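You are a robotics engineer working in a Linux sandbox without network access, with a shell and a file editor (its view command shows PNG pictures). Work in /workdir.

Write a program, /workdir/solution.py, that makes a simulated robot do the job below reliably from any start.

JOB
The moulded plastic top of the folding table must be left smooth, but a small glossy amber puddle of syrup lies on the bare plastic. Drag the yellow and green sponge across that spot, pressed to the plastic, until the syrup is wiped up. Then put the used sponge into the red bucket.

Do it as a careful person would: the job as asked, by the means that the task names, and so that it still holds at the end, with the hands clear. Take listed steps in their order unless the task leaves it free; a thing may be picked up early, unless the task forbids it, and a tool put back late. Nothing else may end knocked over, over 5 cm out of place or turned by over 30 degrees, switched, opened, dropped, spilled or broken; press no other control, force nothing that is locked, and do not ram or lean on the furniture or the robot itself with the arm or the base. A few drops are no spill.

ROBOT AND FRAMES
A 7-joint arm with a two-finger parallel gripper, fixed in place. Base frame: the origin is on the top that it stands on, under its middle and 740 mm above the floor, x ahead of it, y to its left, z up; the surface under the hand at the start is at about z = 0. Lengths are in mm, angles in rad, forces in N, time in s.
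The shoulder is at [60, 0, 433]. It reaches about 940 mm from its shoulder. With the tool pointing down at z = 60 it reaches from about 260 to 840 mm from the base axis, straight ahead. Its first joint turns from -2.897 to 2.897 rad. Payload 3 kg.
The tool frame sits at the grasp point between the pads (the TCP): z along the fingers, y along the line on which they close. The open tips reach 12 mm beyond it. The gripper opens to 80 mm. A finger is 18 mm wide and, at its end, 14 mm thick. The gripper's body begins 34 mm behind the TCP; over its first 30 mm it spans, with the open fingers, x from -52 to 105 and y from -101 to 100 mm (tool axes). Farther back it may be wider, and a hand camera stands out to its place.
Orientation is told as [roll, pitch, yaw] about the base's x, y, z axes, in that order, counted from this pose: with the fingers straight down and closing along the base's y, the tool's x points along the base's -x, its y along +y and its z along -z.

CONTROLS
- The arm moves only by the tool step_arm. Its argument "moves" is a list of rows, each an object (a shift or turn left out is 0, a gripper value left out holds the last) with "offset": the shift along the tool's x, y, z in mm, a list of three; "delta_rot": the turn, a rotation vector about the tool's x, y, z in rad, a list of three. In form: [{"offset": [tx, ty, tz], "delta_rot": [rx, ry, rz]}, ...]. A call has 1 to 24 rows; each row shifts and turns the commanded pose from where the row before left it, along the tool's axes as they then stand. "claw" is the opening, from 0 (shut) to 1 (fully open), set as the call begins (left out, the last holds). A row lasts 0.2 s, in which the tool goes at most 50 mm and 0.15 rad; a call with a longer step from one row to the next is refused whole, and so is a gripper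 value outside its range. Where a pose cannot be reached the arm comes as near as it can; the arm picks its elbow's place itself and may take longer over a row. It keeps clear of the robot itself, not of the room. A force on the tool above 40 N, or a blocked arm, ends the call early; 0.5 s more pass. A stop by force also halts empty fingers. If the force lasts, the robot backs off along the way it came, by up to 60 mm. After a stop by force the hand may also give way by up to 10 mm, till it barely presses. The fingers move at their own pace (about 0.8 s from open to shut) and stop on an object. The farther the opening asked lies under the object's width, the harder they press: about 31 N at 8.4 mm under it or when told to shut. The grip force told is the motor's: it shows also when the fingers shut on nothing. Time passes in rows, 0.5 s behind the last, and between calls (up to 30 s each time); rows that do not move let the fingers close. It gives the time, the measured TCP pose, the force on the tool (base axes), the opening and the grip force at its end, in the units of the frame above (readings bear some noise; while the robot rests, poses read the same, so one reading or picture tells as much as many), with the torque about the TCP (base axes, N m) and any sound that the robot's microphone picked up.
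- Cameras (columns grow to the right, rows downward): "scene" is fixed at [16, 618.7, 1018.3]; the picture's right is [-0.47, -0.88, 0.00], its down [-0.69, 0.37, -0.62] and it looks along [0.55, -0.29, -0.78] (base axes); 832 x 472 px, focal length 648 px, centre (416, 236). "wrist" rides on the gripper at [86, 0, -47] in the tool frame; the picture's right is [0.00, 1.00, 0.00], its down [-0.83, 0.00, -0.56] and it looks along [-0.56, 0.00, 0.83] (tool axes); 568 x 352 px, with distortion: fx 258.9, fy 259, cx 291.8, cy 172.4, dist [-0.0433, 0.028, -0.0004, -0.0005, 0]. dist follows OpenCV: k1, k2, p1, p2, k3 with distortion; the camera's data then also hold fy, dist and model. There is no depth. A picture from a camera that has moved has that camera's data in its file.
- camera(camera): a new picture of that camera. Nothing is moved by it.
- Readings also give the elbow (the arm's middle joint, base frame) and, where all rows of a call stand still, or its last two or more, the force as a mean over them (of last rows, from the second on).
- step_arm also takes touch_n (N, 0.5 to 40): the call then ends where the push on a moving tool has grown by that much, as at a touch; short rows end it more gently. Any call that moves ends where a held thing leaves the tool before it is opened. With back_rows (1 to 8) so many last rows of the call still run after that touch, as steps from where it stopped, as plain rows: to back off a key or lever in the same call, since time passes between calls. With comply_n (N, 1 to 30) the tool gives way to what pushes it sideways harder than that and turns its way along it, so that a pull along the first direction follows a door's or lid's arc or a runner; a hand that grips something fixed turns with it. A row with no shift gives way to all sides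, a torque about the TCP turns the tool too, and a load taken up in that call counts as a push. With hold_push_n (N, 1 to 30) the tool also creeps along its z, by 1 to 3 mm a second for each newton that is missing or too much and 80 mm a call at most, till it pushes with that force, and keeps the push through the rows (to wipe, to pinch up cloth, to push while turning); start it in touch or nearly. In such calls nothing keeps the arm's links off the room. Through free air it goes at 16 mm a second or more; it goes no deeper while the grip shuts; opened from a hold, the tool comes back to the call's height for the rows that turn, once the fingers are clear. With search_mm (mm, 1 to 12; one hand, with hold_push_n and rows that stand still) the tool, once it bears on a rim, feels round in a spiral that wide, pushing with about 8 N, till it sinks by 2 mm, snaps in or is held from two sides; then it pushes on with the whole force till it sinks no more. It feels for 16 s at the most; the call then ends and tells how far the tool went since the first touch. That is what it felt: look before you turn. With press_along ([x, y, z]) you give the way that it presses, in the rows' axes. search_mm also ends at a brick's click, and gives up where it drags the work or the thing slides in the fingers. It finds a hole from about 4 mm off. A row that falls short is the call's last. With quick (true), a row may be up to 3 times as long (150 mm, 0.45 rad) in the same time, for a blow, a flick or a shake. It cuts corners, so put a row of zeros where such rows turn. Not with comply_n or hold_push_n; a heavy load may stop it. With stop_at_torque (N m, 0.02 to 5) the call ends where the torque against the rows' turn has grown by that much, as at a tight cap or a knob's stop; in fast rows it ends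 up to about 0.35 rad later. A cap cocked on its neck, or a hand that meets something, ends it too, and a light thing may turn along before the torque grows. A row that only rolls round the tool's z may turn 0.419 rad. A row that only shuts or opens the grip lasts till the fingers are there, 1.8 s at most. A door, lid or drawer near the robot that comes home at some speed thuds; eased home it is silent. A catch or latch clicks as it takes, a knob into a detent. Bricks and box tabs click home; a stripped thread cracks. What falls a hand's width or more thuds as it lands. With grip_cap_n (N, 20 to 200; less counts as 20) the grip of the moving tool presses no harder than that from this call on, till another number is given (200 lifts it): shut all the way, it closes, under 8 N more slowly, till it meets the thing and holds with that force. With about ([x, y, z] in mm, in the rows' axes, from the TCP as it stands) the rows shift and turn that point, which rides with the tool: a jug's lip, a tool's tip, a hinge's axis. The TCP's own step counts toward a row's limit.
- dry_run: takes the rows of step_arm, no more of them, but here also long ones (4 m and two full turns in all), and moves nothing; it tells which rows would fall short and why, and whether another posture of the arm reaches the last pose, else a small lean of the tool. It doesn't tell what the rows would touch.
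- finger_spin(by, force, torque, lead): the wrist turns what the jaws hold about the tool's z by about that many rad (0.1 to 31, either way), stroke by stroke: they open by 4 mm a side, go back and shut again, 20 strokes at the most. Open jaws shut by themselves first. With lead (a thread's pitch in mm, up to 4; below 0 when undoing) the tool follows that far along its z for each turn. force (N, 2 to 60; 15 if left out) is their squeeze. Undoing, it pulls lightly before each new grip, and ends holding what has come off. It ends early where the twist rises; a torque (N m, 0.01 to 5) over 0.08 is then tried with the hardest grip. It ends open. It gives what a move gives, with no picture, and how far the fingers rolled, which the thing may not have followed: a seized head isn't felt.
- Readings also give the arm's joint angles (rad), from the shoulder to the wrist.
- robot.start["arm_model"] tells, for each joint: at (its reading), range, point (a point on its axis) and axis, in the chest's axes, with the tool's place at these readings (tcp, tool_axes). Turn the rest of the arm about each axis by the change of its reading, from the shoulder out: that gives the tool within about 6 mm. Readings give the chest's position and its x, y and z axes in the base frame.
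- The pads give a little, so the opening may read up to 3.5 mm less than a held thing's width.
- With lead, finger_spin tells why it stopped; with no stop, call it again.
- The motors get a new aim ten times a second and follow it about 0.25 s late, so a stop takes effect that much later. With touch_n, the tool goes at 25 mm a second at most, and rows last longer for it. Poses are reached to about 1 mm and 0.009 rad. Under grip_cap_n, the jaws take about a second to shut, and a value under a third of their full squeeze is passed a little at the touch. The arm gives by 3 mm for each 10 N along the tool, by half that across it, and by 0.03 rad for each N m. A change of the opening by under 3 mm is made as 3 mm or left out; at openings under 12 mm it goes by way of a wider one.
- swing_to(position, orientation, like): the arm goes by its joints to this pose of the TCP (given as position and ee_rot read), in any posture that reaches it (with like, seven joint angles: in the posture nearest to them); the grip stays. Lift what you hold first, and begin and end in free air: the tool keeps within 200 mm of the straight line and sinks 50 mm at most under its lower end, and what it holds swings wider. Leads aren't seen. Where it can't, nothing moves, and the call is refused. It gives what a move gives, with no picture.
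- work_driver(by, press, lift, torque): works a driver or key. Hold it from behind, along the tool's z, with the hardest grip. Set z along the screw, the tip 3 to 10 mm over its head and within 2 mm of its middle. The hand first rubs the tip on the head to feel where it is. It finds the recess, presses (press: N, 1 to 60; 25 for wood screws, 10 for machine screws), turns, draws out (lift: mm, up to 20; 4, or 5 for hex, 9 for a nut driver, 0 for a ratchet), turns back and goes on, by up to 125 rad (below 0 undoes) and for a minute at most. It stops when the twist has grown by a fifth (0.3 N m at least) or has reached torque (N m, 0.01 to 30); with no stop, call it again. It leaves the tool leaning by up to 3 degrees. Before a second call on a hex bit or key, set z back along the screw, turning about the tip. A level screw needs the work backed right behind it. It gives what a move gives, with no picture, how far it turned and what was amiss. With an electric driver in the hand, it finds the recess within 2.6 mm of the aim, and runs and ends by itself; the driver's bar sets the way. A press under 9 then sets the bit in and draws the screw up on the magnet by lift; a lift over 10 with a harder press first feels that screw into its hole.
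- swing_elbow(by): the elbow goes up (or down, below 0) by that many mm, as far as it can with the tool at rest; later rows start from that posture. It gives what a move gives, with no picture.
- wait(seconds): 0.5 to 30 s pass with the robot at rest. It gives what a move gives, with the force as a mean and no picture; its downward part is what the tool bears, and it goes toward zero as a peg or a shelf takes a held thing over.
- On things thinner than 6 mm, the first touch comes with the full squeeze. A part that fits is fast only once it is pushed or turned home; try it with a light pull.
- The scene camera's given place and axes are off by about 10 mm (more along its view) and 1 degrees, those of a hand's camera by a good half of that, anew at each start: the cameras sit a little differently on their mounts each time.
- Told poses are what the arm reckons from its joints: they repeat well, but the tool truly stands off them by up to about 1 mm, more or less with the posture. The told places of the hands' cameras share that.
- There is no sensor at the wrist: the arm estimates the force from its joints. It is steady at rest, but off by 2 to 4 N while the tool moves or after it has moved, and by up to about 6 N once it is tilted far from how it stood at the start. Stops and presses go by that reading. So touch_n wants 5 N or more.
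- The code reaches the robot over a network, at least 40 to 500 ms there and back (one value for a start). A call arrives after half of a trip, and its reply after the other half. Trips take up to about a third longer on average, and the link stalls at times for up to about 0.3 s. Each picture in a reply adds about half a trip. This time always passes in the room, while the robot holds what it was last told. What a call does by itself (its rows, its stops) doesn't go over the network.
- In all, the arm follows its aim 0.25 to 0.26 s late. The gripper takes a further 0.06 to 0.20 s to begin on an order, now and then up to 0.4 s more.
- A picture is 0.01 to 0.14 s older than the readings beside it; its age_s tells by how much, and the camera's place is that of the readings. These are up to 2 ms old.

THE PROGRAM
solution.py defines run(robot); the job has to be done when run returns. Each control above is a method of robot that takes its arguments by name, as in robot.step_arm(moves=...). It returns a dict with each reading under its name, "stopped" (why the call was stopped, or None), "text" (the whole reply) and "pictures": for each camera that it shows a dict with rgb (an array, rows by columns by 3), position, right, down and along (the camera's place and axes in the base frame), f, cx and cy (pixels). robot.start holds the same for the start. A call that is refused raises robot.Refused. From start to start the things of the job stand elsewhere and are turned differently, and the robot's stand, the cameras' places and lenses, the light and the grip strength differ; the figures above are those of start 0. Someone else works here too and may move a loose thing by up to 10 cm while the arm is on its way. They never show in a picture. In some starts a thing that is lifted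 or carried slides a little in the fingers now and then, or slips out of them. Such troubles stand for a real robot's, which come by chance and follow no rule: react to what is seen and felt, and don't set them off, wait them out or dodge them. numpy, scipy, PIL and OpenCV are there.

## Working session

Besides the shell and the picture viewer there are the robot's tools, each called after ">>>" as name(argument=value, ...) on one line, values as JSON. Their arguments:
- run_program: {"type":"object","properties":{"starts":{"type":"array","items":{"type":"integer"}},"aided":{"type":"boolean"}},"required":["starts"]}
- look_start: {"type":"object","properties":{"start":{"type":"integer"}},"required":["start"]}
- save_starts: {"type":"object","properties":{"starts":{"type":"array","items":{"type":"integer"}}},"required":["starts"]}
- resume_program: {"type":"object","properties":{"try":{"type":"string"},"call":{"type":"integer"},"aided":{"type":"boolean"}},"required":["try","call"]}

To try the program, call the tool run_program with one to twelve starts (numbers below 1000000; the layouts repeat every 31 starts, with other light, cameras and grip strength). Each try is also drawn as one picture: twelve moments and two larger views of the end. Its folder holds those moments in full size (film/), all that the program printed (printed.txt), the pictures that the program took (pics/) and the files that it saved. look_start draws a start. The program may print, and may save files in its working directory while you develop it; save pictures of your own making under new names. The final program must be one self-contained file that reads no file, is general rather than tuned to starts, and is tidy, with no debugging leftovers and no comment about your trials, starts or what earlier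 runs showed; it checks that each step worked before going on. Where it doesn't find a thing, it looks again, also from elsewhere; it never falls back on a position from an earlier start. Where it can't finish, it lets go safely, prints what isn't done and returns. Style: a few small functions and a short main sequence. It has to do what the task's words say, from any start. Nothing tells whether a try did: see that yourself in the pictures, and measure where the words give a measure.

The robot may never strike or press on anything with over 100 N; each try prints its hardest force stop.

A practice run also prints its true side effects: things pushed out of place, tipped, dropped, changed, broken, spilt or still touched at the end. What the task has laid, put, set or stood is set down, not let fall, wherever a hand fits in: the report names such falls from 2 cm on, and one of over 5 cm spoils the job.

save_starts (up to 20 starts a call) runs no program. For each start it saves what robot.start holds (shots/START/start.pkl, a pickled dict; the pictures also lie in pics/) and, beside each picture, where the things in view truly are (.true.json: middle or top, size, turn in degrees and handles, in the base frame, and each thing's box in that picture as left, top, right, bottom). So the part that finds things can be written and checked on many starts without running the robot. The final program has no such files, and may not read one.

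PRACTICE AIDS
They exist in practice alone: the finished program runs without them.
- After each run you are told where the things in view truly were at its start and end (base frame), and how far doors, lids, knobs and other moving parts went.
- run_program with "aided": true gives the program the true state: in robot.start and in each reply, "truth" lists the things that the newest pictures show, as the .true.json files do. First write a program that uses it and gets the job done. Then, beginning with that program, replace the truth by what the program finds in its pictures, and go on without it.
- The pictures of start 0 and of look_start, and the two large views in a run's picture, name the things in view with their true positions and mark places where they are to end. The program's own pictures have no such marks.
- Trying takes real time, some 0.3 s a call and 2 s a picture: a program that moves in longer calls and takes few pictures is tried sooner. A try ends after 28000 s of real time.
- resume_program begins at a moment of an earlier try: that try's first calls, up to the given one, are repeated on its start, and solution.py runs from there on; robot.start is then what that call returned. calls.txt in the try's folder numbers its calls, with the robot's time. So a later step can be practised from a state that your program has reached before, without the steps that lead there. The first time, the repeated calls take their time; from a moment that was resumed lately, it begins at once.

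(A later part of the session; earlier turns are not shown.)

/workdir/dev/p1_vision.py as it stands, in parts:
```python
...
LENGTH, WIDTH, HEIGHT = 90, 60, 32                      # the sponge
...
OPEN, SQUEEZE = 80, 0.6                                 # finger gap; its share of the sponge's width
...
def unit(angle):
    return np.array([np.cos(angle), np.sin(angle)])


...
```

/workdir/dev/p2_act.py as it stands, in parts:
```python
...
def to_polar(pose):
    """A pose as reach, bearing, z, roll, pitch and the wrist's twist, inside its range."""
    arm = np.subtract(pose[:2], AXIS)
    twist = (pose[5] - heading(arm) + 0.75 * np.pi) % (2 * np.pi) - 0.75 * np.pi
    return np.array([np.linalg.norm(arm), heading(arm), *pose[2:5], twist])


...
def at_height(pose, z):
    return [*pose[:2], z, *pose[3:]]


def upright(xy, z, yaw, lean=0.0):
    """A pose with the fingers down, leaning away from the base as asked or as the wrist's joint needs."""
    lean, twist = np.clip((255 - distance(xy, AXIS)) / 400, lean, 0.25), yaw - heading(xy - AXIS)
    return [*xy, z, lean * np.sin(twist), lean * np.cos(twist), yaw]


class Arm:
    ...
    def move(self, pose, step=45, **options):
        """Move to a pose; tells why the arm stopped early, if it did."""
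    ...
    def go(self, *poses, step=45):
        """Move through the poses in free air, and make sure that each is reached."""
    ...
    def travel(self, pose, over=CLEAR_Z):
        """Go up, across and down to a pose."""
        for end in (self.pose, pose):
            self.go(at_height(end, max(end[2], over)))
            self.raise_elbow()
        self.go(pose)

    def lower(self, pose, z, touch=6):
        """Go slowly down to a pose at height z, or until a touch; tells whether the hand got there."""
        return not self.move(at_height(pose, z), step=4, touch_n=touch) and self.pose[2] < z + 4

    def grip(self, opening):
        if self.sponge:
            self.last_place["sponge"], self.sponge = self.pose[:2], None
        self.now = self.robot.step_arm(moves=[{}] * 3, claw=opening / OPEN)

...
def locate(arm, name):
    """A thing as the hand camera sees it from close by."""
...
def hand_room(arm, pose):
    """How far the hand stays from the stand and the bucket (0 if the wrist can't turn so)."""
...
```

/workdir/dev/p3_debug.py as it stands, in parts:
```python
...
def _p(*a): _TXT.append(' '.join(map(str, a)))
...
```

View /workdir/pics/stand.png

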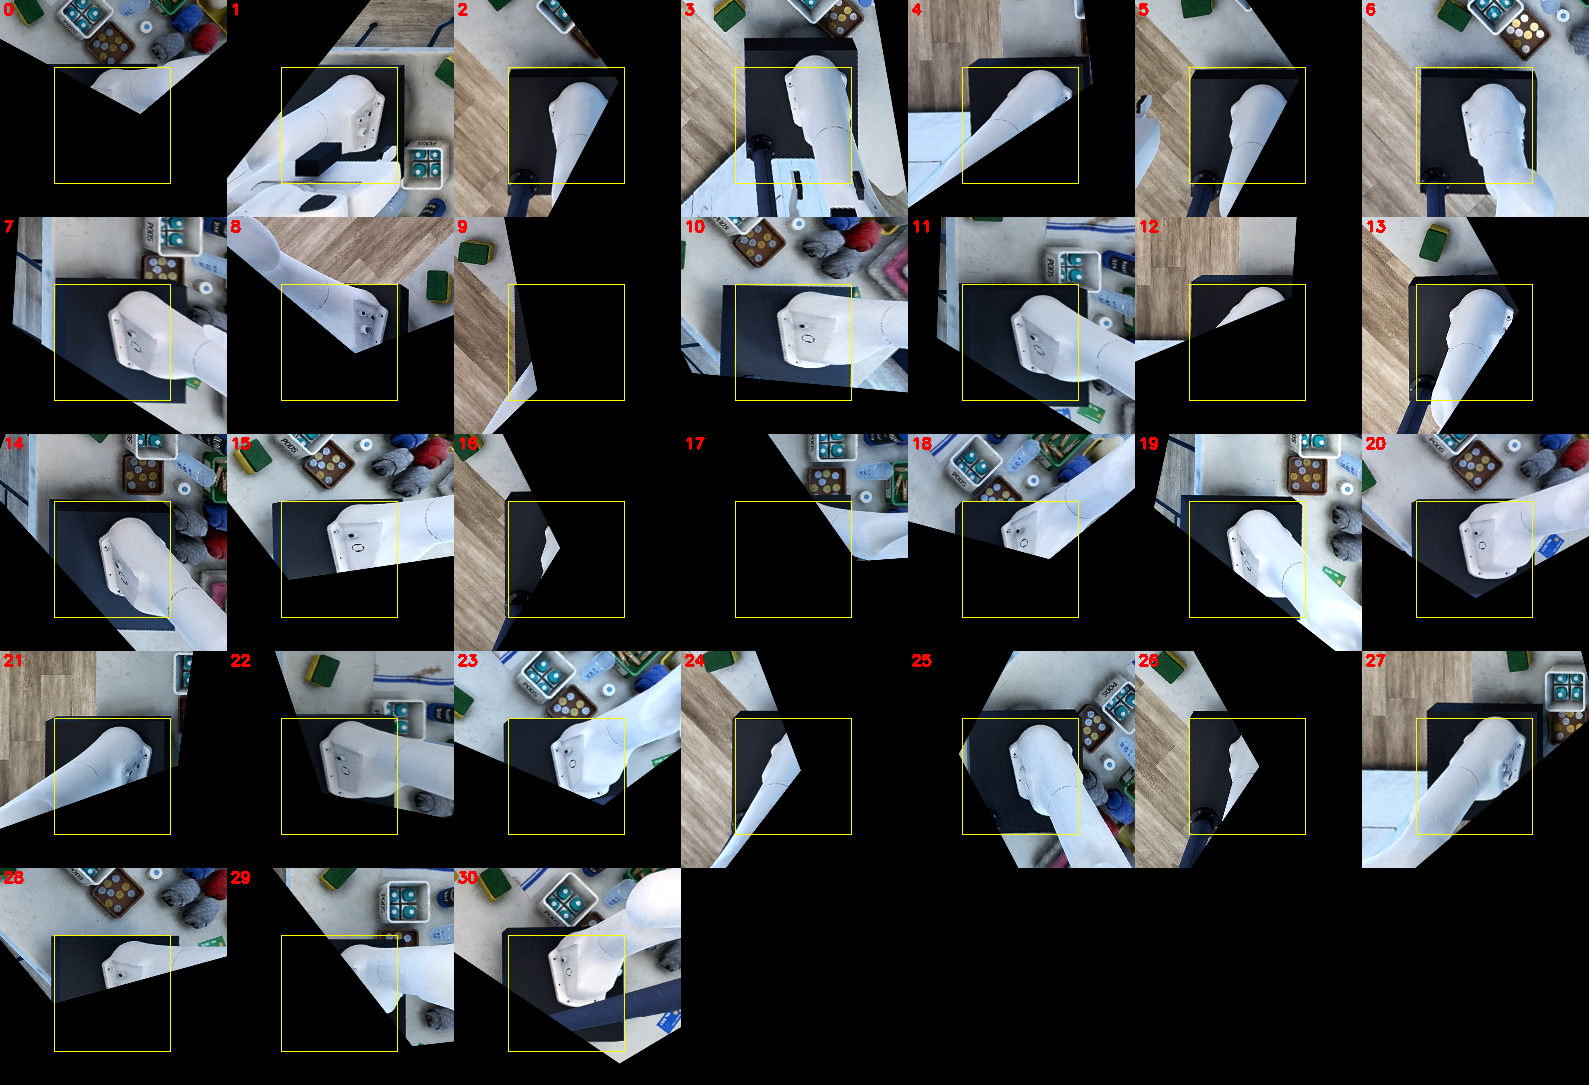

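```bash
cd /workdir && cat dev/p1_vision.py dev/p2_act.py > solution.py && wc -l solution.py && (python3 -m pyflakes solution.py 2>&1 | head); awk 'length>115{print FILENAME": "FNR": "length}' solution.py; grep -n "open(\|truth\|pickle\|print(" solution.py; python3 - <<'EOF'
import re
s=open('/workdir/solution.py').read()
for n in sorted(set(re.findall(r'\b[A-Z][A-Z_]{2,}\b',s))|set(re.findall(r'def (\w+)',s))):
    if len(re.findall(r'\b'+n+r'\b',s))<2: print('once:',n)
EOF
sed -n '1,45p' solution.py; sed -n '/^class Arm/,$p' solution.py
```

```text
666 solution.py
python3.13: No module named pyflakes
solution.py: 483: 119
652:        print(f"Not done: {what} ({trouble}).")
662:        print(f"Not done: wiping up the syrup and putting the sponge away ({trouble}).")
once: BORDER_REPLICATE
once: CHAIN_APPROX_NONE
once: INTER_LINEAR
once: RETR_EXTERNAL
once: __init__
once: run
"""Wipe the syrup off the table with the sponge, then set the sponge down in the bucket.

The hand cannot reach the floor of a bucket that stands far off, so the bucket is slid
nearer by its rim for that step and slid back afterwards.

Lengths are in mm, angles in rad. A pose is [x, y, z, roll, pitch, yaw] of the TCP; at
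yaw 0 the hand camera is on the base's -x side, and a positive pitch raises it.
"""
from collections import namedtuple
from contextlib import suppress
from itertools import combinations, product

import cv2
import numpy as np
from scipy.optimize import least_squares
from scipy.spatial.transform import Rotation

AXIS = np.array([60.0, 0.0])                            # the arm's first joint
SHOULDER_Z, FOLDED = 433, 218                           # the wrist stays this far from the shoulder
WRIST = np.array([-88, 207])                            # outward and up from the upright TCP
STAND = np.array([[-200, -130], [148, 218]])            # corners of the raised plate under the arm
HAND = np.array([*product((-32, 32), range(-102, 103, 6), [-34]),
                 *product(range(-55, 106, 8), range(-30, 31, 10), [-34])])     # its underside, in tool axes
LENGTH, WIDTH, HEIGHT = 90, 60, 32                      # the sponge
RIM_R, RIM_Z = 135, 265                                 # the bucket
CLEAR_Z, HIGH_Z = 310, 440                              # the TCP passes over everything; it looks from here
REACH_IN_R = 655                                        # the hand reaches the bucket's floor
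LEAN_IN = 0.42                                          # the hand's pitch inside the bucket
OPEN, SQUEEZE = 80, 0.6                                 # finger gap; its share of the sponge's width
GRIP_DEPTH, END_GRIP, LIFT = 5, 25, 22                  # below the sponge's top; off its middle; to carry it
LOWEST_Z, WIPE_N = 16, 8                                # the fingertips stay off the table; push to wipe

Sponge = namedtuple("Sponge", "xy yaw top green_up")
Syrup = namedtuple("Syrup", "xy outline pic")
Bucket = namedtuple("Bucket", "xy")
Plan = namedtuple("Plan", "syrup home near way rest")   # the bucket's two places and way; the sponge's place


class Failure(Exception):
    """A step did not work."""


class Slipped(Failure):
    """The sponge has left the fingers."""

class Arm:
    """The robot, its newest readings, and what is known about its hand and the things."""

    def __init__(self, robot):
        self.robot, self.now = robot, robot.start
        self.mount = np.zeros(6)
        self.sponge = None
        self.last_place = {}

    @property
    def pose(self):
        return np.array([*self.now["position"], *self.now["ee_rot"]])

    @property
    def gripping(self):
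        return self.now["finger_gap"] > 3 and self.now["gripper_force"] > 2

    def off(self, pose):
        """How far the hand is from a pose, with a turn counted at 130 mm from the TCP."""
        (place, turn), (goal, goal_turn) = to_frame(to_polar(self.pose)), to_frame(reachable(to_polar(pose)))
        return max(distance(place, goal), 130 * (turn.inv() * goal_turn).magnitude())

    def move(self, pose, step=45, **options):
        """Move to a pose; tells why the arm stopped early, if it did."""
        for _ in range(8):
            rows = path_rows(self.pose, pose, step) + [{}]
            self.now = self.robot.step_arm(moves=rows[:24], **options)
            stopped = self.now["stopped"]
            if self.sponge and not self.gripping:
                self.grip(OPEN)
                raise Slipped("the sponge slipped out of the fingers")
            finished = len(rows) <= 24
            if stopped and "left the tool" in stopped and self.gripping:    # the foam has only settled
                stopped, finished = None, self.off(pose) < 3
            if stopped or finished:
                break
        return stopped

    def go(self, *poses, step=45):
        """Move through the poses in free air, and make sure that each is reached."""
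        for pose in poses:
            for _ in range(2):
                if self.off(pose) > 3 and self.move(pose, step):
                    raise Failure(f"the arm was {self.now['stopped']}")
            if self.off(pose) > 15:
                raise Failure("a place is out of the arm's reach")

    def raise_elbow(self):
        """Bring the elbow back on top if it has drifted sideways, as it does close to the base."""
        joints = self.now["joint angles"]
        if max(abs(joints[2]), abs(joints[4])) > 0.45:
            self.now = self.robot.swing_elbow(by=300)

    def travel(self, pose, over=CLEAR_Z):
        """Go up, across and down to a pose."""
        for end in (self.pose, pose):
            self.go(at_height(end, max(end[2], over)))
            self.raise_elbow()
        self.go(pose)

    def lower(self, pose, z, touch=6):
        """Go slowly down to a pose at height z, or until a touch; tells whether the hand got there."""
        return not self.move(at_height(pose, z), step=4, touch_n=touch) and self.pose[2] < z + 4

    def grip(self, opening):
        if self.sponge:
            self.last_place["sponge"], self.sponge = self.pose[:2], None
        self.now = self.robot.step_arm(moves=[{}] * 3, claw=opening / OPEN)

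    def picture(self):
        return remounted(self.robot.camera(camera="wrist")["pictures"]["wrist"], self.mount)

    def look_down(self, xy, twist=0.0, z=CLEAR_Z):
        """A picture from nearly straight above a place on the table."""
        reach, bearing = np.clip(distance(xy, AXIS), 230, 600), heading(xy - AXIS)
        self.travel([*(AXIS + reach * unit(bearing) + 45 * unit(bearing + twist)), z, 0, 0.35, bearing + twist])
        return self.picture()

    def look_out(self, xy):
        """A picture from high up that takes in the whole rim of a bucket at that place."""
        reach, bearing = np.clip(distance(xy, AXIS) - 25, 350, 745), heading(xy - AXIS)
        self.travel([*(AXIS + reach * unit(bearing)), HIGH_Z, 0, 0, bearing])
        return self.picture()


# ---------------------------------------------------------------- finding

FINDERS = {"syrup": find_syrup, "sponge": find_sponge, "bucket": find_bucket}


def guesses(arm, name):
    """Places worth a close look: the last one known, then what wider views show."""
    if name in arm.last_place:
        yield arm.last_place[name]
    for bearing in (None, 0, 0.8, 1.6, 0.4, -0.8, -1.6):
        if bearing is not None:
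            arm.travel([*(AXIS + 380 * unit(bearing)), HIGH_Z + 40, 0, 0.25, bearing])
        pics = arm.robot.camera(camera="scene")["pictures"]["scene"], arm.picture()
        yield from [thing.xy for thing in map(FINDERS[name], pics) if thing]


def locate(arm, name):
    """A thing as the hand camera sees it from close by."""
    find, look = FINDERS[name], arm.look_out if name == "bucket" else arm.look_down
    for xy in guesses(arm, name):
        thing = find(look(xy))
        if thing and distance(thing.xy, xy) > 45:
            thing = find(look(thing.xy))
        if thing:
            arm.last_place[name] = thing.xy
            return thing
    raise Failure(f"the {name} was not found")


def calibrate(arm, spot):
    """Measure how the hand camera sits on its mount, from several views of the table around a spot."""
    pics, way = [arm.picture()], unit(heading(spot - AXIS))
    for back, twist, z in ((120, -1.2, CLEAR_Z), (0, 0.3, HIGH_Z), (60, 1.7, CLEAR_Z), (170, 0.4, 340),
                           (0, 2.8, 370), (100, -0.5, 380)):
        pics.append(arm.look_down(spot - back * way, twist, z))
        error = mount_error(pics) if len(pics) > 4 else None
        if error is not None:
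            arm.mount = error
            return
    raise Failure("the hand camera could not be calibrated")


def survey(arm):
    """Find the things, the place where the bucket will be in reach, and one for the sponge to wait."""
    for camera, (name, find) in product(("wrist", "scene"), FINDERS.items()):
        thing = find(arm.robot.start["pictures"][camera])
        if thing:
            arm.last_place[name] = thing.xy
    calibrate(arm, locate(arm, "syrup").xy)
    syrup, home = locate(arm, "syrup"), locate(arm, "bucket").xy
    way = heading(home - syrup.xy)
    line = home - np.arange(0, 500)[:, None] * unit(way)
    near = line[np.argmax(distance(line, AXIS) < REACH_IN_R)]
    for back in (200, 130):
        rest = free_spot(arm.look_down(syrup.xy - back * unit(way), z=400), syrup, near)
        if rest is not None:
            return Plan(syrup, home, near, way, rest)
    raise Failure("there is no free place to lay the sponge")


# ---------------------------------------------------------------- the sponge

def hand_room(arm, pose):
    """How far the hand stays from the stand and the bucket (0 if the wrist can't turn so)."""
    polar = to_polar(pose)
    place, turn = to_frame(polar)
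    points = (place + turn.apply(HAND))[:, :2]
    room = min(from_stand(points).min(), distance(points, arm.last_place["bucket"]).min() - RIM_R - 20)
    return room if -1.6 < polar[5] < 3.4 else 0


def pull_path(arm, sponge, goal):
    """Poses that draw the sponge toward the goal, lengthwise or crosswise, pressed where it cannot roll."""
    needed = sides(sponge.yaw) @ (goal - sponge.xy)
    axes = sides(sponge.yaw) * np.sign(needed)[:, None]
    lean = 0.25 * (from_stand(sponge.xy) < 100)
    for k in np.argsort(-abs(needed)):
        start = sponge.xy + ([0, 12], [12, -17])[k] @ axes
        places = start + np.linspace(0, np.clip(abs(needed[k]), 40, 90), 5)[:, None] * axes[k]
        paths = [[upright(xy, sponge.top + 30, yaw, lean) for xy in places] for yaw in np.arange(0, 6.3, 0.1)]
        rooms = [min(hand_room(arm, pose) for pose in path) for path in paths]
        if max(rooms) > 4:
            return paths[np.argmax(rooms)]
    raise Failure("the hand does not fit in beside the sponge")


def pull_clear(arm, sponge, goal):
    """Draw the sponge out of a tight place with the shut fingertips on its back."""
    start, *_, end = pull_path(arm, sponge, goal)
    arm.grip(0)
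    arm.travel(start)
    arm.lower(start, sponge.top + 8, touch=10)
    arm.move(at_height(end, arm.pose[2]), step=8)
    arm.last_place["sponge"] = arm.pose[:2]
    arm.go(at_height(arm.pose, sponge.top + 60))
    arm.grip(OPEN)


def take_sponge(arm, plan, offset=0):
    """Grip the sponge across its width, `offset` from its middle toward the camera, and lift it a little."""
    blocked = False
    for _ in range(7):
        sponge = locate(arm, "sponge")
        shift = offset * (sponge.top < LENGTH)
        pose = max((upright(sponge.xy - shift * unit(yaw), sponge.top, yaw) for yaw in np.add(sponge.yaw, [0, np.pi])),
                   key=lambda pose: min(hand_room(arm, pose), 15) + np.cos(to_polar(pose)[5]))
        xy, yaw = np.array(pose[:2]), pose[5]
        if blocked or hand_room(arm, pose) < 8:
            pull_clear(arm, sponge, plan.rest)
            blocked = False
            continue
        arm.travel([*xy, sponge.top + 50, 0, 0.2, yaw])
        close = find_sponge(arm.picture())
        if (not close or any(abs(sides(yaw) @ (close.xy - sponge.xy)) > [15, 7])
                or abs(np.sin(close.yaw - sponge.yaw)) > 0.12):
            continue
        pose = upright(xy + (close.xy - sponge.xy) / 2, sponge.top + 20, yaw)
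        arm.go(pose)
        blocked = not arm.lower(pose, sponge.top - GRIP_DEPTH)
        if not blocked:
            arm.grip(SQUEEZE * (WIDTH if sponge.top == HEIGHT else HEIGHT))
            if arm.gripping:
                arm.sponge = sponge
                arm.go(at_height(pose, sponge.top - GRIP_DEPTH + LIFT), step=15)
                return
            arm.grip(OPEN)
    raise Failure("the sponge could not be gripped")


def lay_sponge(arm, plan):
    """Carry the sponge to its waiting place, set it down and let go."""
    z = arm.sponge.top - GRIP_DEPTH
    pose = upright(plan.rest, z + LIFT, plan.way)
    arm.travel(pose, over=z + LIFT if arm.pose[2] < z + 2 * LIFT else CLEAR_Z + z)
    arm.lower(pose, z - 4)
    arm.grip(OPEN)


def wipe(arm, plan, marks):
    """Drag the pressed sponge over the marks, sideways to the bucket.

    A stroke pushes a bead of syrup ahead of it, so the first two end just past the marks
    and the next begins on that bead. Long strokes to and fro then take up the film.
    """
    axes, z = sides(plan.way), arm.pose[2]
    along, across = axes @ marks.T
    middle, farthest = (along.min() + along.max()) / 2, axes[0] @ arm.last_place["bucket"] - RIM_R - 70
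    right, left = across.min() - 38, across.max() + 38
    drags = ([(0, right), (0, left - 62)],
             [(0, left), (0, right + 62)],
             [(0, right), (0, left), (-12, left), (-12, right), (12, right), (12, left), (0, left), (0, right)])
    arm.go([*plan.rest, *arm.pose[2:]], upright(plan.rest, z, plan.way), step=30)
    for drag in drags:
        start, *places = ([min(middle + lane, farthest), side] @ axes for lane, side in drag)
        arm.go([*start, z, 0, 0, plan.way], step=30)
        arm.raise_elbow()
        arm.lower(arm.pose, LOWEST_Z)
        for xy in places:
            if arm.move([*xy, arm.pose[2], 0, 0, plan.way], step=10, hold_push_n=WIPE_N) or arm.pose[2] < LOWEST_Z:
                break
        arm.go(at_height(arm.pose, z), step=15)


def clean_table(arm, plan):
    """Wipe, lay the sponge aside and look, until no syrup shows."""
    marks = plan.syrup.outline
    for _ in range(6):
        try:
            take_sponge(arm, plan)
            if not arm.sponge.green_up:
                raise Failure("the sponge does not lie on its soft side")
            wipe(arm, plan, marks)
            lay_sponge(arm, plan)
        except Slipped:
            continue
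        marks = residue(arm.look_down(plan.syrup.xy), plan)
        if len(marks) < 6:
            return
    raise Failure("syrup is still left after wiping")


# ---------------------------------------------------------------- the bucket

def slide_bucket(arm, plan, goal):
    """Pinch the near side of the rim and slide the bucket over the table to the goal."""
    inward = RIM_R * unit(plan.way)
    for tries_left in range(4, -1, -1):
        bucket = locate(arm, "bucket")
        if distance(bucket.xy, goal) < 20:
            return
        if not tries_left:
            raise Failure("the bucket could not be slid to its place")
        start, end = bucket.xy - inward, goal - inward
        lean = np.clip((max(distance([start, end], AXIS)) - 770) / 200, 0.12, 0.45)
        pose = [*start, RIM_Z + 25, -lean, 0, plan.way + np.pi / 2]
        arm.travel(pose)
        if arm.lower(pose, RIM_Z - 5):
            arm.grip(0)
            if arm.gripping:
                arm.move([*end, arm.pose[2], *pose[3:]], step=15)
                arm.last_place["bucket"] = arm.pose[:2] + inward
            arm.grip(OPEN)


def lower_into(arm):
    """Reach in with the hand leaning, so that the wrist clears the rim, and let go on the floor."""
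    def above(xy):
        yaw = heading(xy - AXIS)
        return [*(xy - [26, 2] @ sides(yaw)), CLEAR_Z + top, 0, LEAN_IN, yaw]

    top, expected = arm.sponge.top, arm.last_place["bucket"]
    arm.travel(above(expected), over=CLEAR_Z + top)
    bucket = find_bucket(arm.picture())
    if not bucket or distance(bucket.xy, expected) > 25:
        return
    pose = above(bucket.xy)
    floor = 3 + (top - GRIP_DEPTH) * np.cos(LEAN_IN) + (LENGTH / 2 + END_GRIP) * np.sin(LEAN_IN)
    arm.go(pose)
    arm.lower(pose, floor, touch=8)
    if arm.pose[2] < floor + 25:
        arm.grip(OPEN)
    arm.go(pose, step=30)


def bring_bucket(arm, plan):
    """Slide the bucket into reach; a sponge that lies too close to that place is moved first."""
    sponge = locate(arm, "sponge")
    waiting = distance(sponge.xy, plan.rest) < 20 and abs(np.sin(sponge.yaw - plan.way)) < 0.3
    if not waiting and distance(sponge.xy, plan.near) < 280:
        slide_bucket(arm, plan, plan.home)
        take_sponge(arm, plan)
        lay_sponge(arm, plan)
    slide_bucket(arm, plan, plan.near)


def put_in_bucket(arm, plan):
    """Bring the bucket near, take the sponge by one end, so that the other hangs low, and set it inside."""
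    for _ in range(6):
        with suppress(Slipped):
            bring_bucket(arm, plan)
            take_sponge(arm, plan, END_GRIP)
            lower_into(arm)
            if arm.sponge:
                lay_sponge(arm, plan)
        bucket = locate(arm, "bucket")
        if sponge_in_bucket(arm.look_down(bucket.xy, z=400), bucket):
            return
    raise Failure("the sponge could not be set into the bucket")


def put_bucket_back(arm, plan):
    slide_bucket(arm, plan, plan.home)


# ---------------------------------------------------------------- the job

def let_go(arm, plan):
    """Lay the sponge down if it is held, and draw the open hand up."""
    if arm.sponge:
        with suppress(Failure, arm.robot.Refused):
            lay_sponge(arm, plan)
    with suppress(Failure, arm.robot.Refused):
        if arm.now["finger_gap"] < OPEN - 5:
            arm.grip(OPEN)
        arm.go(at_height(arm.pose, max(arm.pose[2], CLEAR_Z)))


def attempt(arm, plan, step, what):
    """Do one step of the job; where it fails, let go and say what is not done."""
    try:
        step(arm, plan)
        return True
    except (Failure, arm.robot.Refused) as trouble:
        print(f"Not done: {what} ({trouble}).")
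        let_go(arm, plan)
        return False


def run(robot):
    arm = Arm(robot)
    try:
        plan = survey(arm)
    except (Failure, robot.Refused) as trouble:
        print(f"Not done: wiping up the syrup and putting the sponge away ({trouble}).")
        return
    if attempt(arm, plan, clean_table, "wiping up the syrup and putting the sponge away"):
        attempt(arm, plan, put_in_bucket, "putting the sponge into the bucket")
        attempt(arm, plan, put_bucket_back, "sliding the bucket back to its place")
```

```bash
cd /workdir && python3 - <<'EOF'
p='dev/p2_act.py'
s=open(p).read()
old=s[s.index('def take_sponge'):s.index("        xy, yaw = np.array(pose[:2]), pose[5]")]
new='''def grip_pose(arm, sponge, offset):
    """The better of the two poses across the sponge, `offset` from its middle toward the camera."""
    shift = offset * (sponge.top < LENGTH)
    poses = [upright(sponge.xy - shift * unit(yaw), sponge.top, yaw) for yaw in (sponge.yaw, sponge.yaw + np.pi)]
    return max(poses, key=lambda pose: min(hand_room(arm, pose), 15) + np.cos(to_polar(pose)[5]))


def take_sponge(arm, plan, offset=0):
    """Find the sponge, make sure from close by that it is still there, grip it and lift it a little."""
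    blocked = False
    for _ in range(7):
        sponge = locate(arm, "sponge")
        pose = grip_pose(arm, sponge, offset)
'''
s=s.replace(old,new)
open(p,'w').write(s)
EOF
cat > dev/p4_sidetest.py <<'EOF'


# ======== recovery test (development only): roll the used sponge onto its side before it is put away
_put = put_in_bucket
def put_in_bucket(arm, plan):
    s = locate(arm, "sponge"); d = unit(plan.way + np.pi / 2)
    arm.grip(0); pose = upright(s.xy + 18 * d, 62, plan.way); arm.travel(pose); arm.lower(pose, 38, touch=12)
    arm.move(upright(s.xy + 95 * d, arm.pose[2], plan.way), step=8); arm.go(at_height(arm.pose, 150)); arm.grip(OPEN)
    _p('> TEST rolled')
    return _put(arm, plan)
EOF
cat dev/p1_vision.py dev/p2_act.py dev/p3_debug.py dev/p4_sidetest.py > solution.py
```

```text
(no output)
```

>>> run_program(starts=[5,12,19,25], aided=true)

```text
start 5: the program ran to its end; ended at 245 s after 144 calls; force stops 0; side effects: none; picture: runs/024_start5/film.png
truly, at the start (base frame, mm): sponge middle [316.0, 231.0, 16.0]; bucket middle [697.0, 647.0, 133.0], turned 135.0 degrees; detergent bottle cap middle [523.0, -42.0, 174.0], turned -135.0 degrees; softener bottle cap middle [594.0, -113.0, 174.0], turned -135.0 degrees
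truly, at the end (base frame, mm): sponge middle [287.0, 263.0, 33.0]; bucket middle [699.0, 646.0, 133.0], turned 138.0 degrees; bucket handle middle [788.0, 744.0, 238.0], turned to 93.0 degrees (shut 93.0, open -93.0)
truly, parts that move: bucket handle turns from 93 (shut) to -93 (open) degrees: 93 at the start, 93 to 93 on the way, 93 at the end
Not done: putting the sponge into the bucket (the sponge could not be gripped).

start 12: the program ran to its end; ended at 233 s after 131 calls; force stops 0; side effects: none; picture: runs/024_start12/film.png
truly, at the start (base frame, mm): sponge middle [484.0, 92.0, 16.0]; bucket middle [941.0, 17.0, 133.0], turned 179.0 degrees
truly, at the end (base frame, mm): sponge middle [405.0, 83.0, 33.0]; bucket middle [937.0, 19.0, 133.0], turned 175.0 degrees; bucket handle middle [949.0, 151.0, 238.0], turned to 93.0 degrees (shut 93.0, open -93.0)
truly, parts that move: bucket handle turns from 93 (shut) to -93 (open) degrees: 93 at the start, 93 to 93 on the way, 93 at the end
Not done: putting the sponge into the bucket (the sponge could not be gripped).

start 19: the program ran to its end; ended at 230 s after 139 calls; force stops 0; side effects: none; picture: runs/024_start19/film.png
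truly, at the start (base frame, mm): sponge middle [393.0, 15.0, 16.0]; bucket middle [979.0, -14.0, 133.0], turned -4.0 degrees
truly, at the end (base frame, mm): sponge middle [375.0, 15.0, 33.0]; bucket middle [967.0, -13.0, 133.0], turned 2.0 degrees; bucket handle middle [971.0, -146.0, 238.0], turned to 93.0 degrees (shut 93.0, open -93.0)
truly, parts that move: bucket handle turns from 93 (shut) to -93 (open) degrees: 93 at the start, 93 to 93 on the way, 93 at the end
Not done: putting the sponge into the bucket (the sponge could not be gripped).

start 25: the program ran to its end; ended at 199 s after 114 calls; force stops 0; side effects: none; picture: runs/024_start25/film.png
truly, at the start (base frame, mm): sponge middle [380.0, -157.0, 16.0]; bucket middle [718.0, -626.0, 133.0], turned 45.0 degrees; detergent bottle cap middle [28.0, -453.0, 174.0], turned 135.0 degrees
truly, at the end (base frame, mm): sponge middle [690.0, -600.0, 37.0]; bucket middle [717.0, -623.0, 133.0], turned 48.0 degrees; bucket handle middle [816.0, -712.0, 238.0], turned to 93.0 degrees (shut 93.0, open -93.0)
truly, parts that move: bucket handle turns from 93 (shut) to -93 (open) degrees: 93 at the start, 93 to 93 on the way, 93 at the end
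```

```bash
cd /workdir && ls dev runs | head -100 && cat dev/p1_vision.py
```

```text
dev:
base.py
cal.py
chk.py
exp_w.py
key.sh
lg.sh
lib.py
mk.sh
p1_vision.py
p2_act.py
p3_debug.py
p4_droptest.py
p4_sidetest.py
t7.py
t8.py
t_col.py
t_inb.py
t_res.py
t_room.py
t_spo.py
t_syr.py
t_vision.py
x0.npy

runs:
003_start0
004_start0
005_start0
006_start0
007_start0
008_start0
009_start1
009_start2
009_start3
009_start4
009_start5
009_start6
010_start1
010_start13
010_start27
010_start3
010_start6
010_start8
011_start13
012_start11
012_start13
012_start22
012_start27
012_start30
012_start8
013_start11
014_start8
015_start10
015_start11
015_start12
015_start14
015_start22
015_start8
016_start10
016_start15
016_start16
016_start17
016_start18
016_start19
016_start20
016_start21
016_start53
016_start58
016_start7
016_start9
017_start0
017_start21
017_start23
017_start24
017_start25
017_start26
017_start28
017_start29
017_start32
017_start34
017_start37
017_start44
018_start34
018_start39
018_start65
018_start75
018_start84
018_start89
019_start101
019_start106
019_start127
019_start137
019_start34
019_start39
019_start65
019_start70
019_start75
019_start96
020_start200
"""Wipe the syrup off the table with the sponge, then set the sponge down in the bucket.

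The hand cannot reach the floor of a bucket that stands far off, so the bucket is slid
nearer by its rim for that step and slid back afterwards.

Lengths are in mm, angles in rad. A pose is [x, y, z, roll, pitch, yaw] of the TCP; at
yaw 0 the hand camera is on the base's -x side, and a positive pitch raises it.
"""
from collections import namedtuple
from contextlib import suppress
from itertools import combinations, product

import cv2
import numpy as np
from scipy.optimize import least_squares
from scipy.spatial.transform import Rotation

AXIS = np.array([60.0, 0.0])                            # the arm's first joint
SHOULDER_Z, FOLDED = 433, 218                           # the wrist stays this far from the shoulder
WRIST = np.array([-88, 207])                            # outward and up from the upright TCP
STAND = np.array([[-200, -130], [148, 218]])            # corners of the raised plate under the arm
HAND = np.array([*product((-32, 32), range(-102, 103, 6), [-34]),
                 *product(range(-55, 106, 8), range(-30, 31, 10), [-34])])     # its underside, in tool axes
LENGTH, WIDTH, HEIGHT = 90, 60, 32                      # the sponge
RIM_R, RIM_Z = 135, 265                                 # the bucket
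CLEAR_Z, HIGH_Z = 310, 440                              # the TCP passes over everything; it looks from here
REACH_IN_R = 655                                        # the hand reaches the bucket's floor
LEAN_IN = 0.42                                          # the hand's pitch inside the bucket
OPEN, SQUEEZE = 80, 0.6                                 # finger gap; its share of the sponge's width
GRIP_DEPTH, END_GRIP, LIFT = 5, 25, 22                  # below the sponge's top; off its middle; to carry it
LOWEST_Z, WIPE_N = 16, 8                                # the fingertips stay off the table; push to wipe

Sponge = namedtuple("Sponge", "xy yaw top green_up")
Syrup = namedtuple("Syrup", "xy outline pic")
Bucket = namedtuple("Bucket", "xy")
Plan = namedtuple("Plan", "syrup home near way rest")   # the bucket's two places and way; the sponge's place


class Failure(Exception):
    """A step did not work."""


class Slipped(Failure):
    """The sponge has left the fingers."""


# ---------------------------------------------------------------- geometry

def heading(vector):
    return np.arctan2(vector[1], vector[0])


def unit(angle):
    return np.array([np.cos(angle), np.sin(angle)])


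def sides(angle):
    """The directions ahead and to the left of a heading."""
    return np.array([unit(angle), unit(angle + np.pi / 2)])


def distance(a, b):
    return np.linalg.norm(np.subtract(a, b), axis=-1)


def lens(pic):
    matrix = np.array([[pic["f"], 0, pic["cx"]], [0, pic.get("fy", pic["f"]), pic["cy"]], [0, 0, 1]])
    axes = np.array([pic["right"], pic["down"], pic["along"]])
    return matrix, np.array(pic.get("dist", np.zeros(5)), float), axes


def to_plane(pic, pixels, z):
    """Where the rays through these pixels meet the level plane at height z."""
    matrix, dist, axes = lens(pic)
    flat = cv2.undistortPoints(np.array(pixels, float).reshape(-1, 1, 2), matrix, dist)[:, 0]
    rays = flat @ axes[:2] + axes[2]
    return pic["position"][:2] + rays[:, :2] * (z - pic["position"][2]) / np.minimum(rays[:, 2:], -1e-3)


def to_pixels(pic, xy, z):
    matrix, dist, axes = lens(pic)
    points = (np.c_[xy, np.full(len(xy), z)] - pic["position"]) @ axes.T
    return cv2.projectPoints(points, np.zeros(3), np.zeros(3), matrix, dist)[0][:, 0]


def remounted(pic, error):
    """The picture with its camera shifted by error[:3] and turned by error[3:], in its own axes."""
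    axes = lens(pic)[2]
    right, down, along = Rotation.from_rotvec(error[3:]).as_matrix().T @ axes
    return dict(pic, position=pic["position"] + error[:3] @ axes, right=right, down=down, along=along)


# ---------------------------------------------------------------- seeing

def colours(pic):
    """Hue (degrees), saturation and value of a picture."""
    rgb = cv2.GaussianBlur(pic["rgb"].astype(np.float32) / 255, (0, 0), 0.8)
    return cv2.split(cv2.cvtColor(rgb, cv2.COLOR_RGB2HSV))


def blobs(mask, least=60):
    """Each patch of a mask: its outline in pixels, its inside and a ring around it."""
    for outline in cv2.findContours(mask.astype(np.uint8), cv2.RETR_EXTERNAL, cv2.CHAIN_APPROX_NONE)[0]:
        if cv2.contourArea(outline) >= least:
            inside = cv2.drawContours(np.zeros(mask.shape, np.uint8), [outline], 0, 1, -1)
            ring = cv2.dilate(inside, np.ones((17, 17))) > cv2.dilate(inside, np.ones((7, 7)))
            yield outline[:, 0], inside > 0, ring


def on_border(pic, pixels):
    return ((pixels < 2) | (pixels > np.array(pic["rgb"].shape[1::-1]) - 3)).any(axis=1)


def find_syrup(pic):
    """The largest small, rounded patch that is amber against bare plastic all around it."""
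    hue, sat, val = colours(pic)
    found = []
    for pixels, inside, ring in blobs((hue > 35) & (hue < 80) & (sat > 0.37)):
        outline = to_plane(pic, pixels, 0).astype(np.float32)
        shape = cv2.moments(outline)
        area, hull = shape["m00"], cv2.contourArea(cv2.convexHull(outline))
        red, green, blue = np.median(pic["rgb"][inside], axis=0) / np.median(pic["rgb"][ring] + 1.0, axis=0)
        amber = green - blue > 0.65 * (red - blue) > 0.18
        bare = np.mean((sat[ring] < 0.45) & (val[ring] > 0.3)) > 0.9
        if amber and bare and 700 < area < 4200 and area > 0.7 * hull:
            xy = np.array([shape["m10"], shape["m01"]]) / area
            if distance(xy, AXIS) < 780 and not on_border(pic, pixels).any():
                found.append((area, Syrup(xy, outline, pic)))
    return max(found, key=lambda f: f[0])[1] if found else None


def find_sponge(pic):
    """The patch that best fits a face of the sponge; its green face is tried first."""
    hue, sat, val = colours(pic)
    green = (hue > 100) & (hue < 175) & (sat > 0.35)
    whole = (hue > 42) & (hue < 175) & (sat > 0.35)
    for mask, faces in ((green, [(LENGTH, WIDTH, HEIGHT)]),
                        (whole, [(LENGTH, WIDTH, HEIGHT), (LENGTH, HEIGHT, WIDTH), (WIDTH, HEIGHT, LENGTH)])):
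        found = []
        for (pixels, inside, ring), (length, width, top) in product(list(blobs(mask, 150)), faces):
            outline = to_plane(pic, pixels, top - 3).astype(np.float32)
            xy, size, degrees = cv2.minAreaRect(outline)
            misfit = max(abs(max(size) / length - 1), abs(min(size) / width - 1),
                         1 - cv2.contourArea(outline) / (size[0] * size[1] + 1))
            dark = np.median(val[inside]) < 0.5 * np.percentile(val[ring], 75)
            coloured = dark if mask is green else 0.1 * (top > HEIGHT) <= green[inside].mean() < 0.5
            if (misfit < 0.25 and coloured and mask[inside].mean() > 0.93
                    and distance(xy, AXIS) < 800 and not on_border(pic, pixels).any()):
                yaw = np.radians(degrees) + (size[0] < size[1]) * np.pi / 2
                found.append((misfit, Sponge(np.array(xy), yaw, top, mask is green)))
        if found:
            return min(found, key=lambda f: f[0])[1]
    return None


def find_bucket(pic):
    """The circle of the rim, fitted to the outline of the largest red patch."""
    hue, sat, _ = colours(pic)
    patches = list(blobs(((hue > 338) | (hue < 12)) & (sat > 0.45), 3000))
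    if not patches:
        return None
    pixels, inside, _ = max(patches, key=lambda patch: patch[1].sum())
    edge = to_plane(pic, pixels[~on_border(pic, pixels)], RIM_Z - 2)
    start = to_plane(pic, np.argwhere(inside).mean(axis=0)[::-1], 0.7 * RIM_Z)[0]
    trials = start + np.mgrid[-120:121:6, -120:121:6].reshape(2, -1).T
    xy = trials[np.argmax((abs(distance(trials[:, None], edge[::3]) - RIM_R) < 5).sum(axis=1))]
    xy = least_squares(lambda c: distance(edge, c) - RIM_R, xy, loss="arctan", f_scale=3).x
    on_rim = edge[abs(distance(edge, xy) - RIM_R) < 5] - xy
    sectors = np.unique(np.floor(np.degrees(heading(on_rim.T)) / 10))
    return Bucket(xy) if len(sectors) >= 14 and distance(xy, AXIS) < 1150 else None


def mount_error(pics):
    """The hand camera's offset that makes marks on the table agree between pictures."""
    sift = cv2.SIFT_create(contrastThreshold=0.01)
    marks = [sift.detectAndCompute(cv2.cvtColor(pic["rgb"], cv2.COLOR_RGB2GRAY), None) for pic in pics]
    pairs = []
    for i, j in combinations([k for k in range(len(pics)) if len(marks[k][0]) > 2], 2):
        both = np.array([(marks[i][0][best.queryIdx].pt, marks[j][0][best.trainIdx].pt)
                         for best, second in cv2.BFMatcher().knnMatch(marks[i][1], marks[j][1], k=2)
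                         if best.distance < 0.8 * second.distance])
        if len(both):
            both = both[distance(to_plane(pics[i], both[:, 0], 0), to_plane(pics[j], both[:, 1], 0)) < 40]
        if len(both):
            pairs.append((i, j, both))

    def misses(error):
        seen = [remounted(pic, error) for pic in pics]
        off = [(to_pixels(seen[j], to_plane(seen[i], both[:, 0], 0), 0) - both[:, 1]).ravel()
               for i, j, both in pairs]
        return np.concatenate(off + [error / ([10] * 3 + [0.02] * 3)])

    error = np.zeros(6)
    for scale in (5, 1):
        fit = least_squares(misses, error, loss="cauchy", f_scale=scale, x_scale=[1] * 3 + [0.002] * 3)
        error = fit.x
    return error if np.sum(abs(fit.fun) < 1) > 150 else None
```

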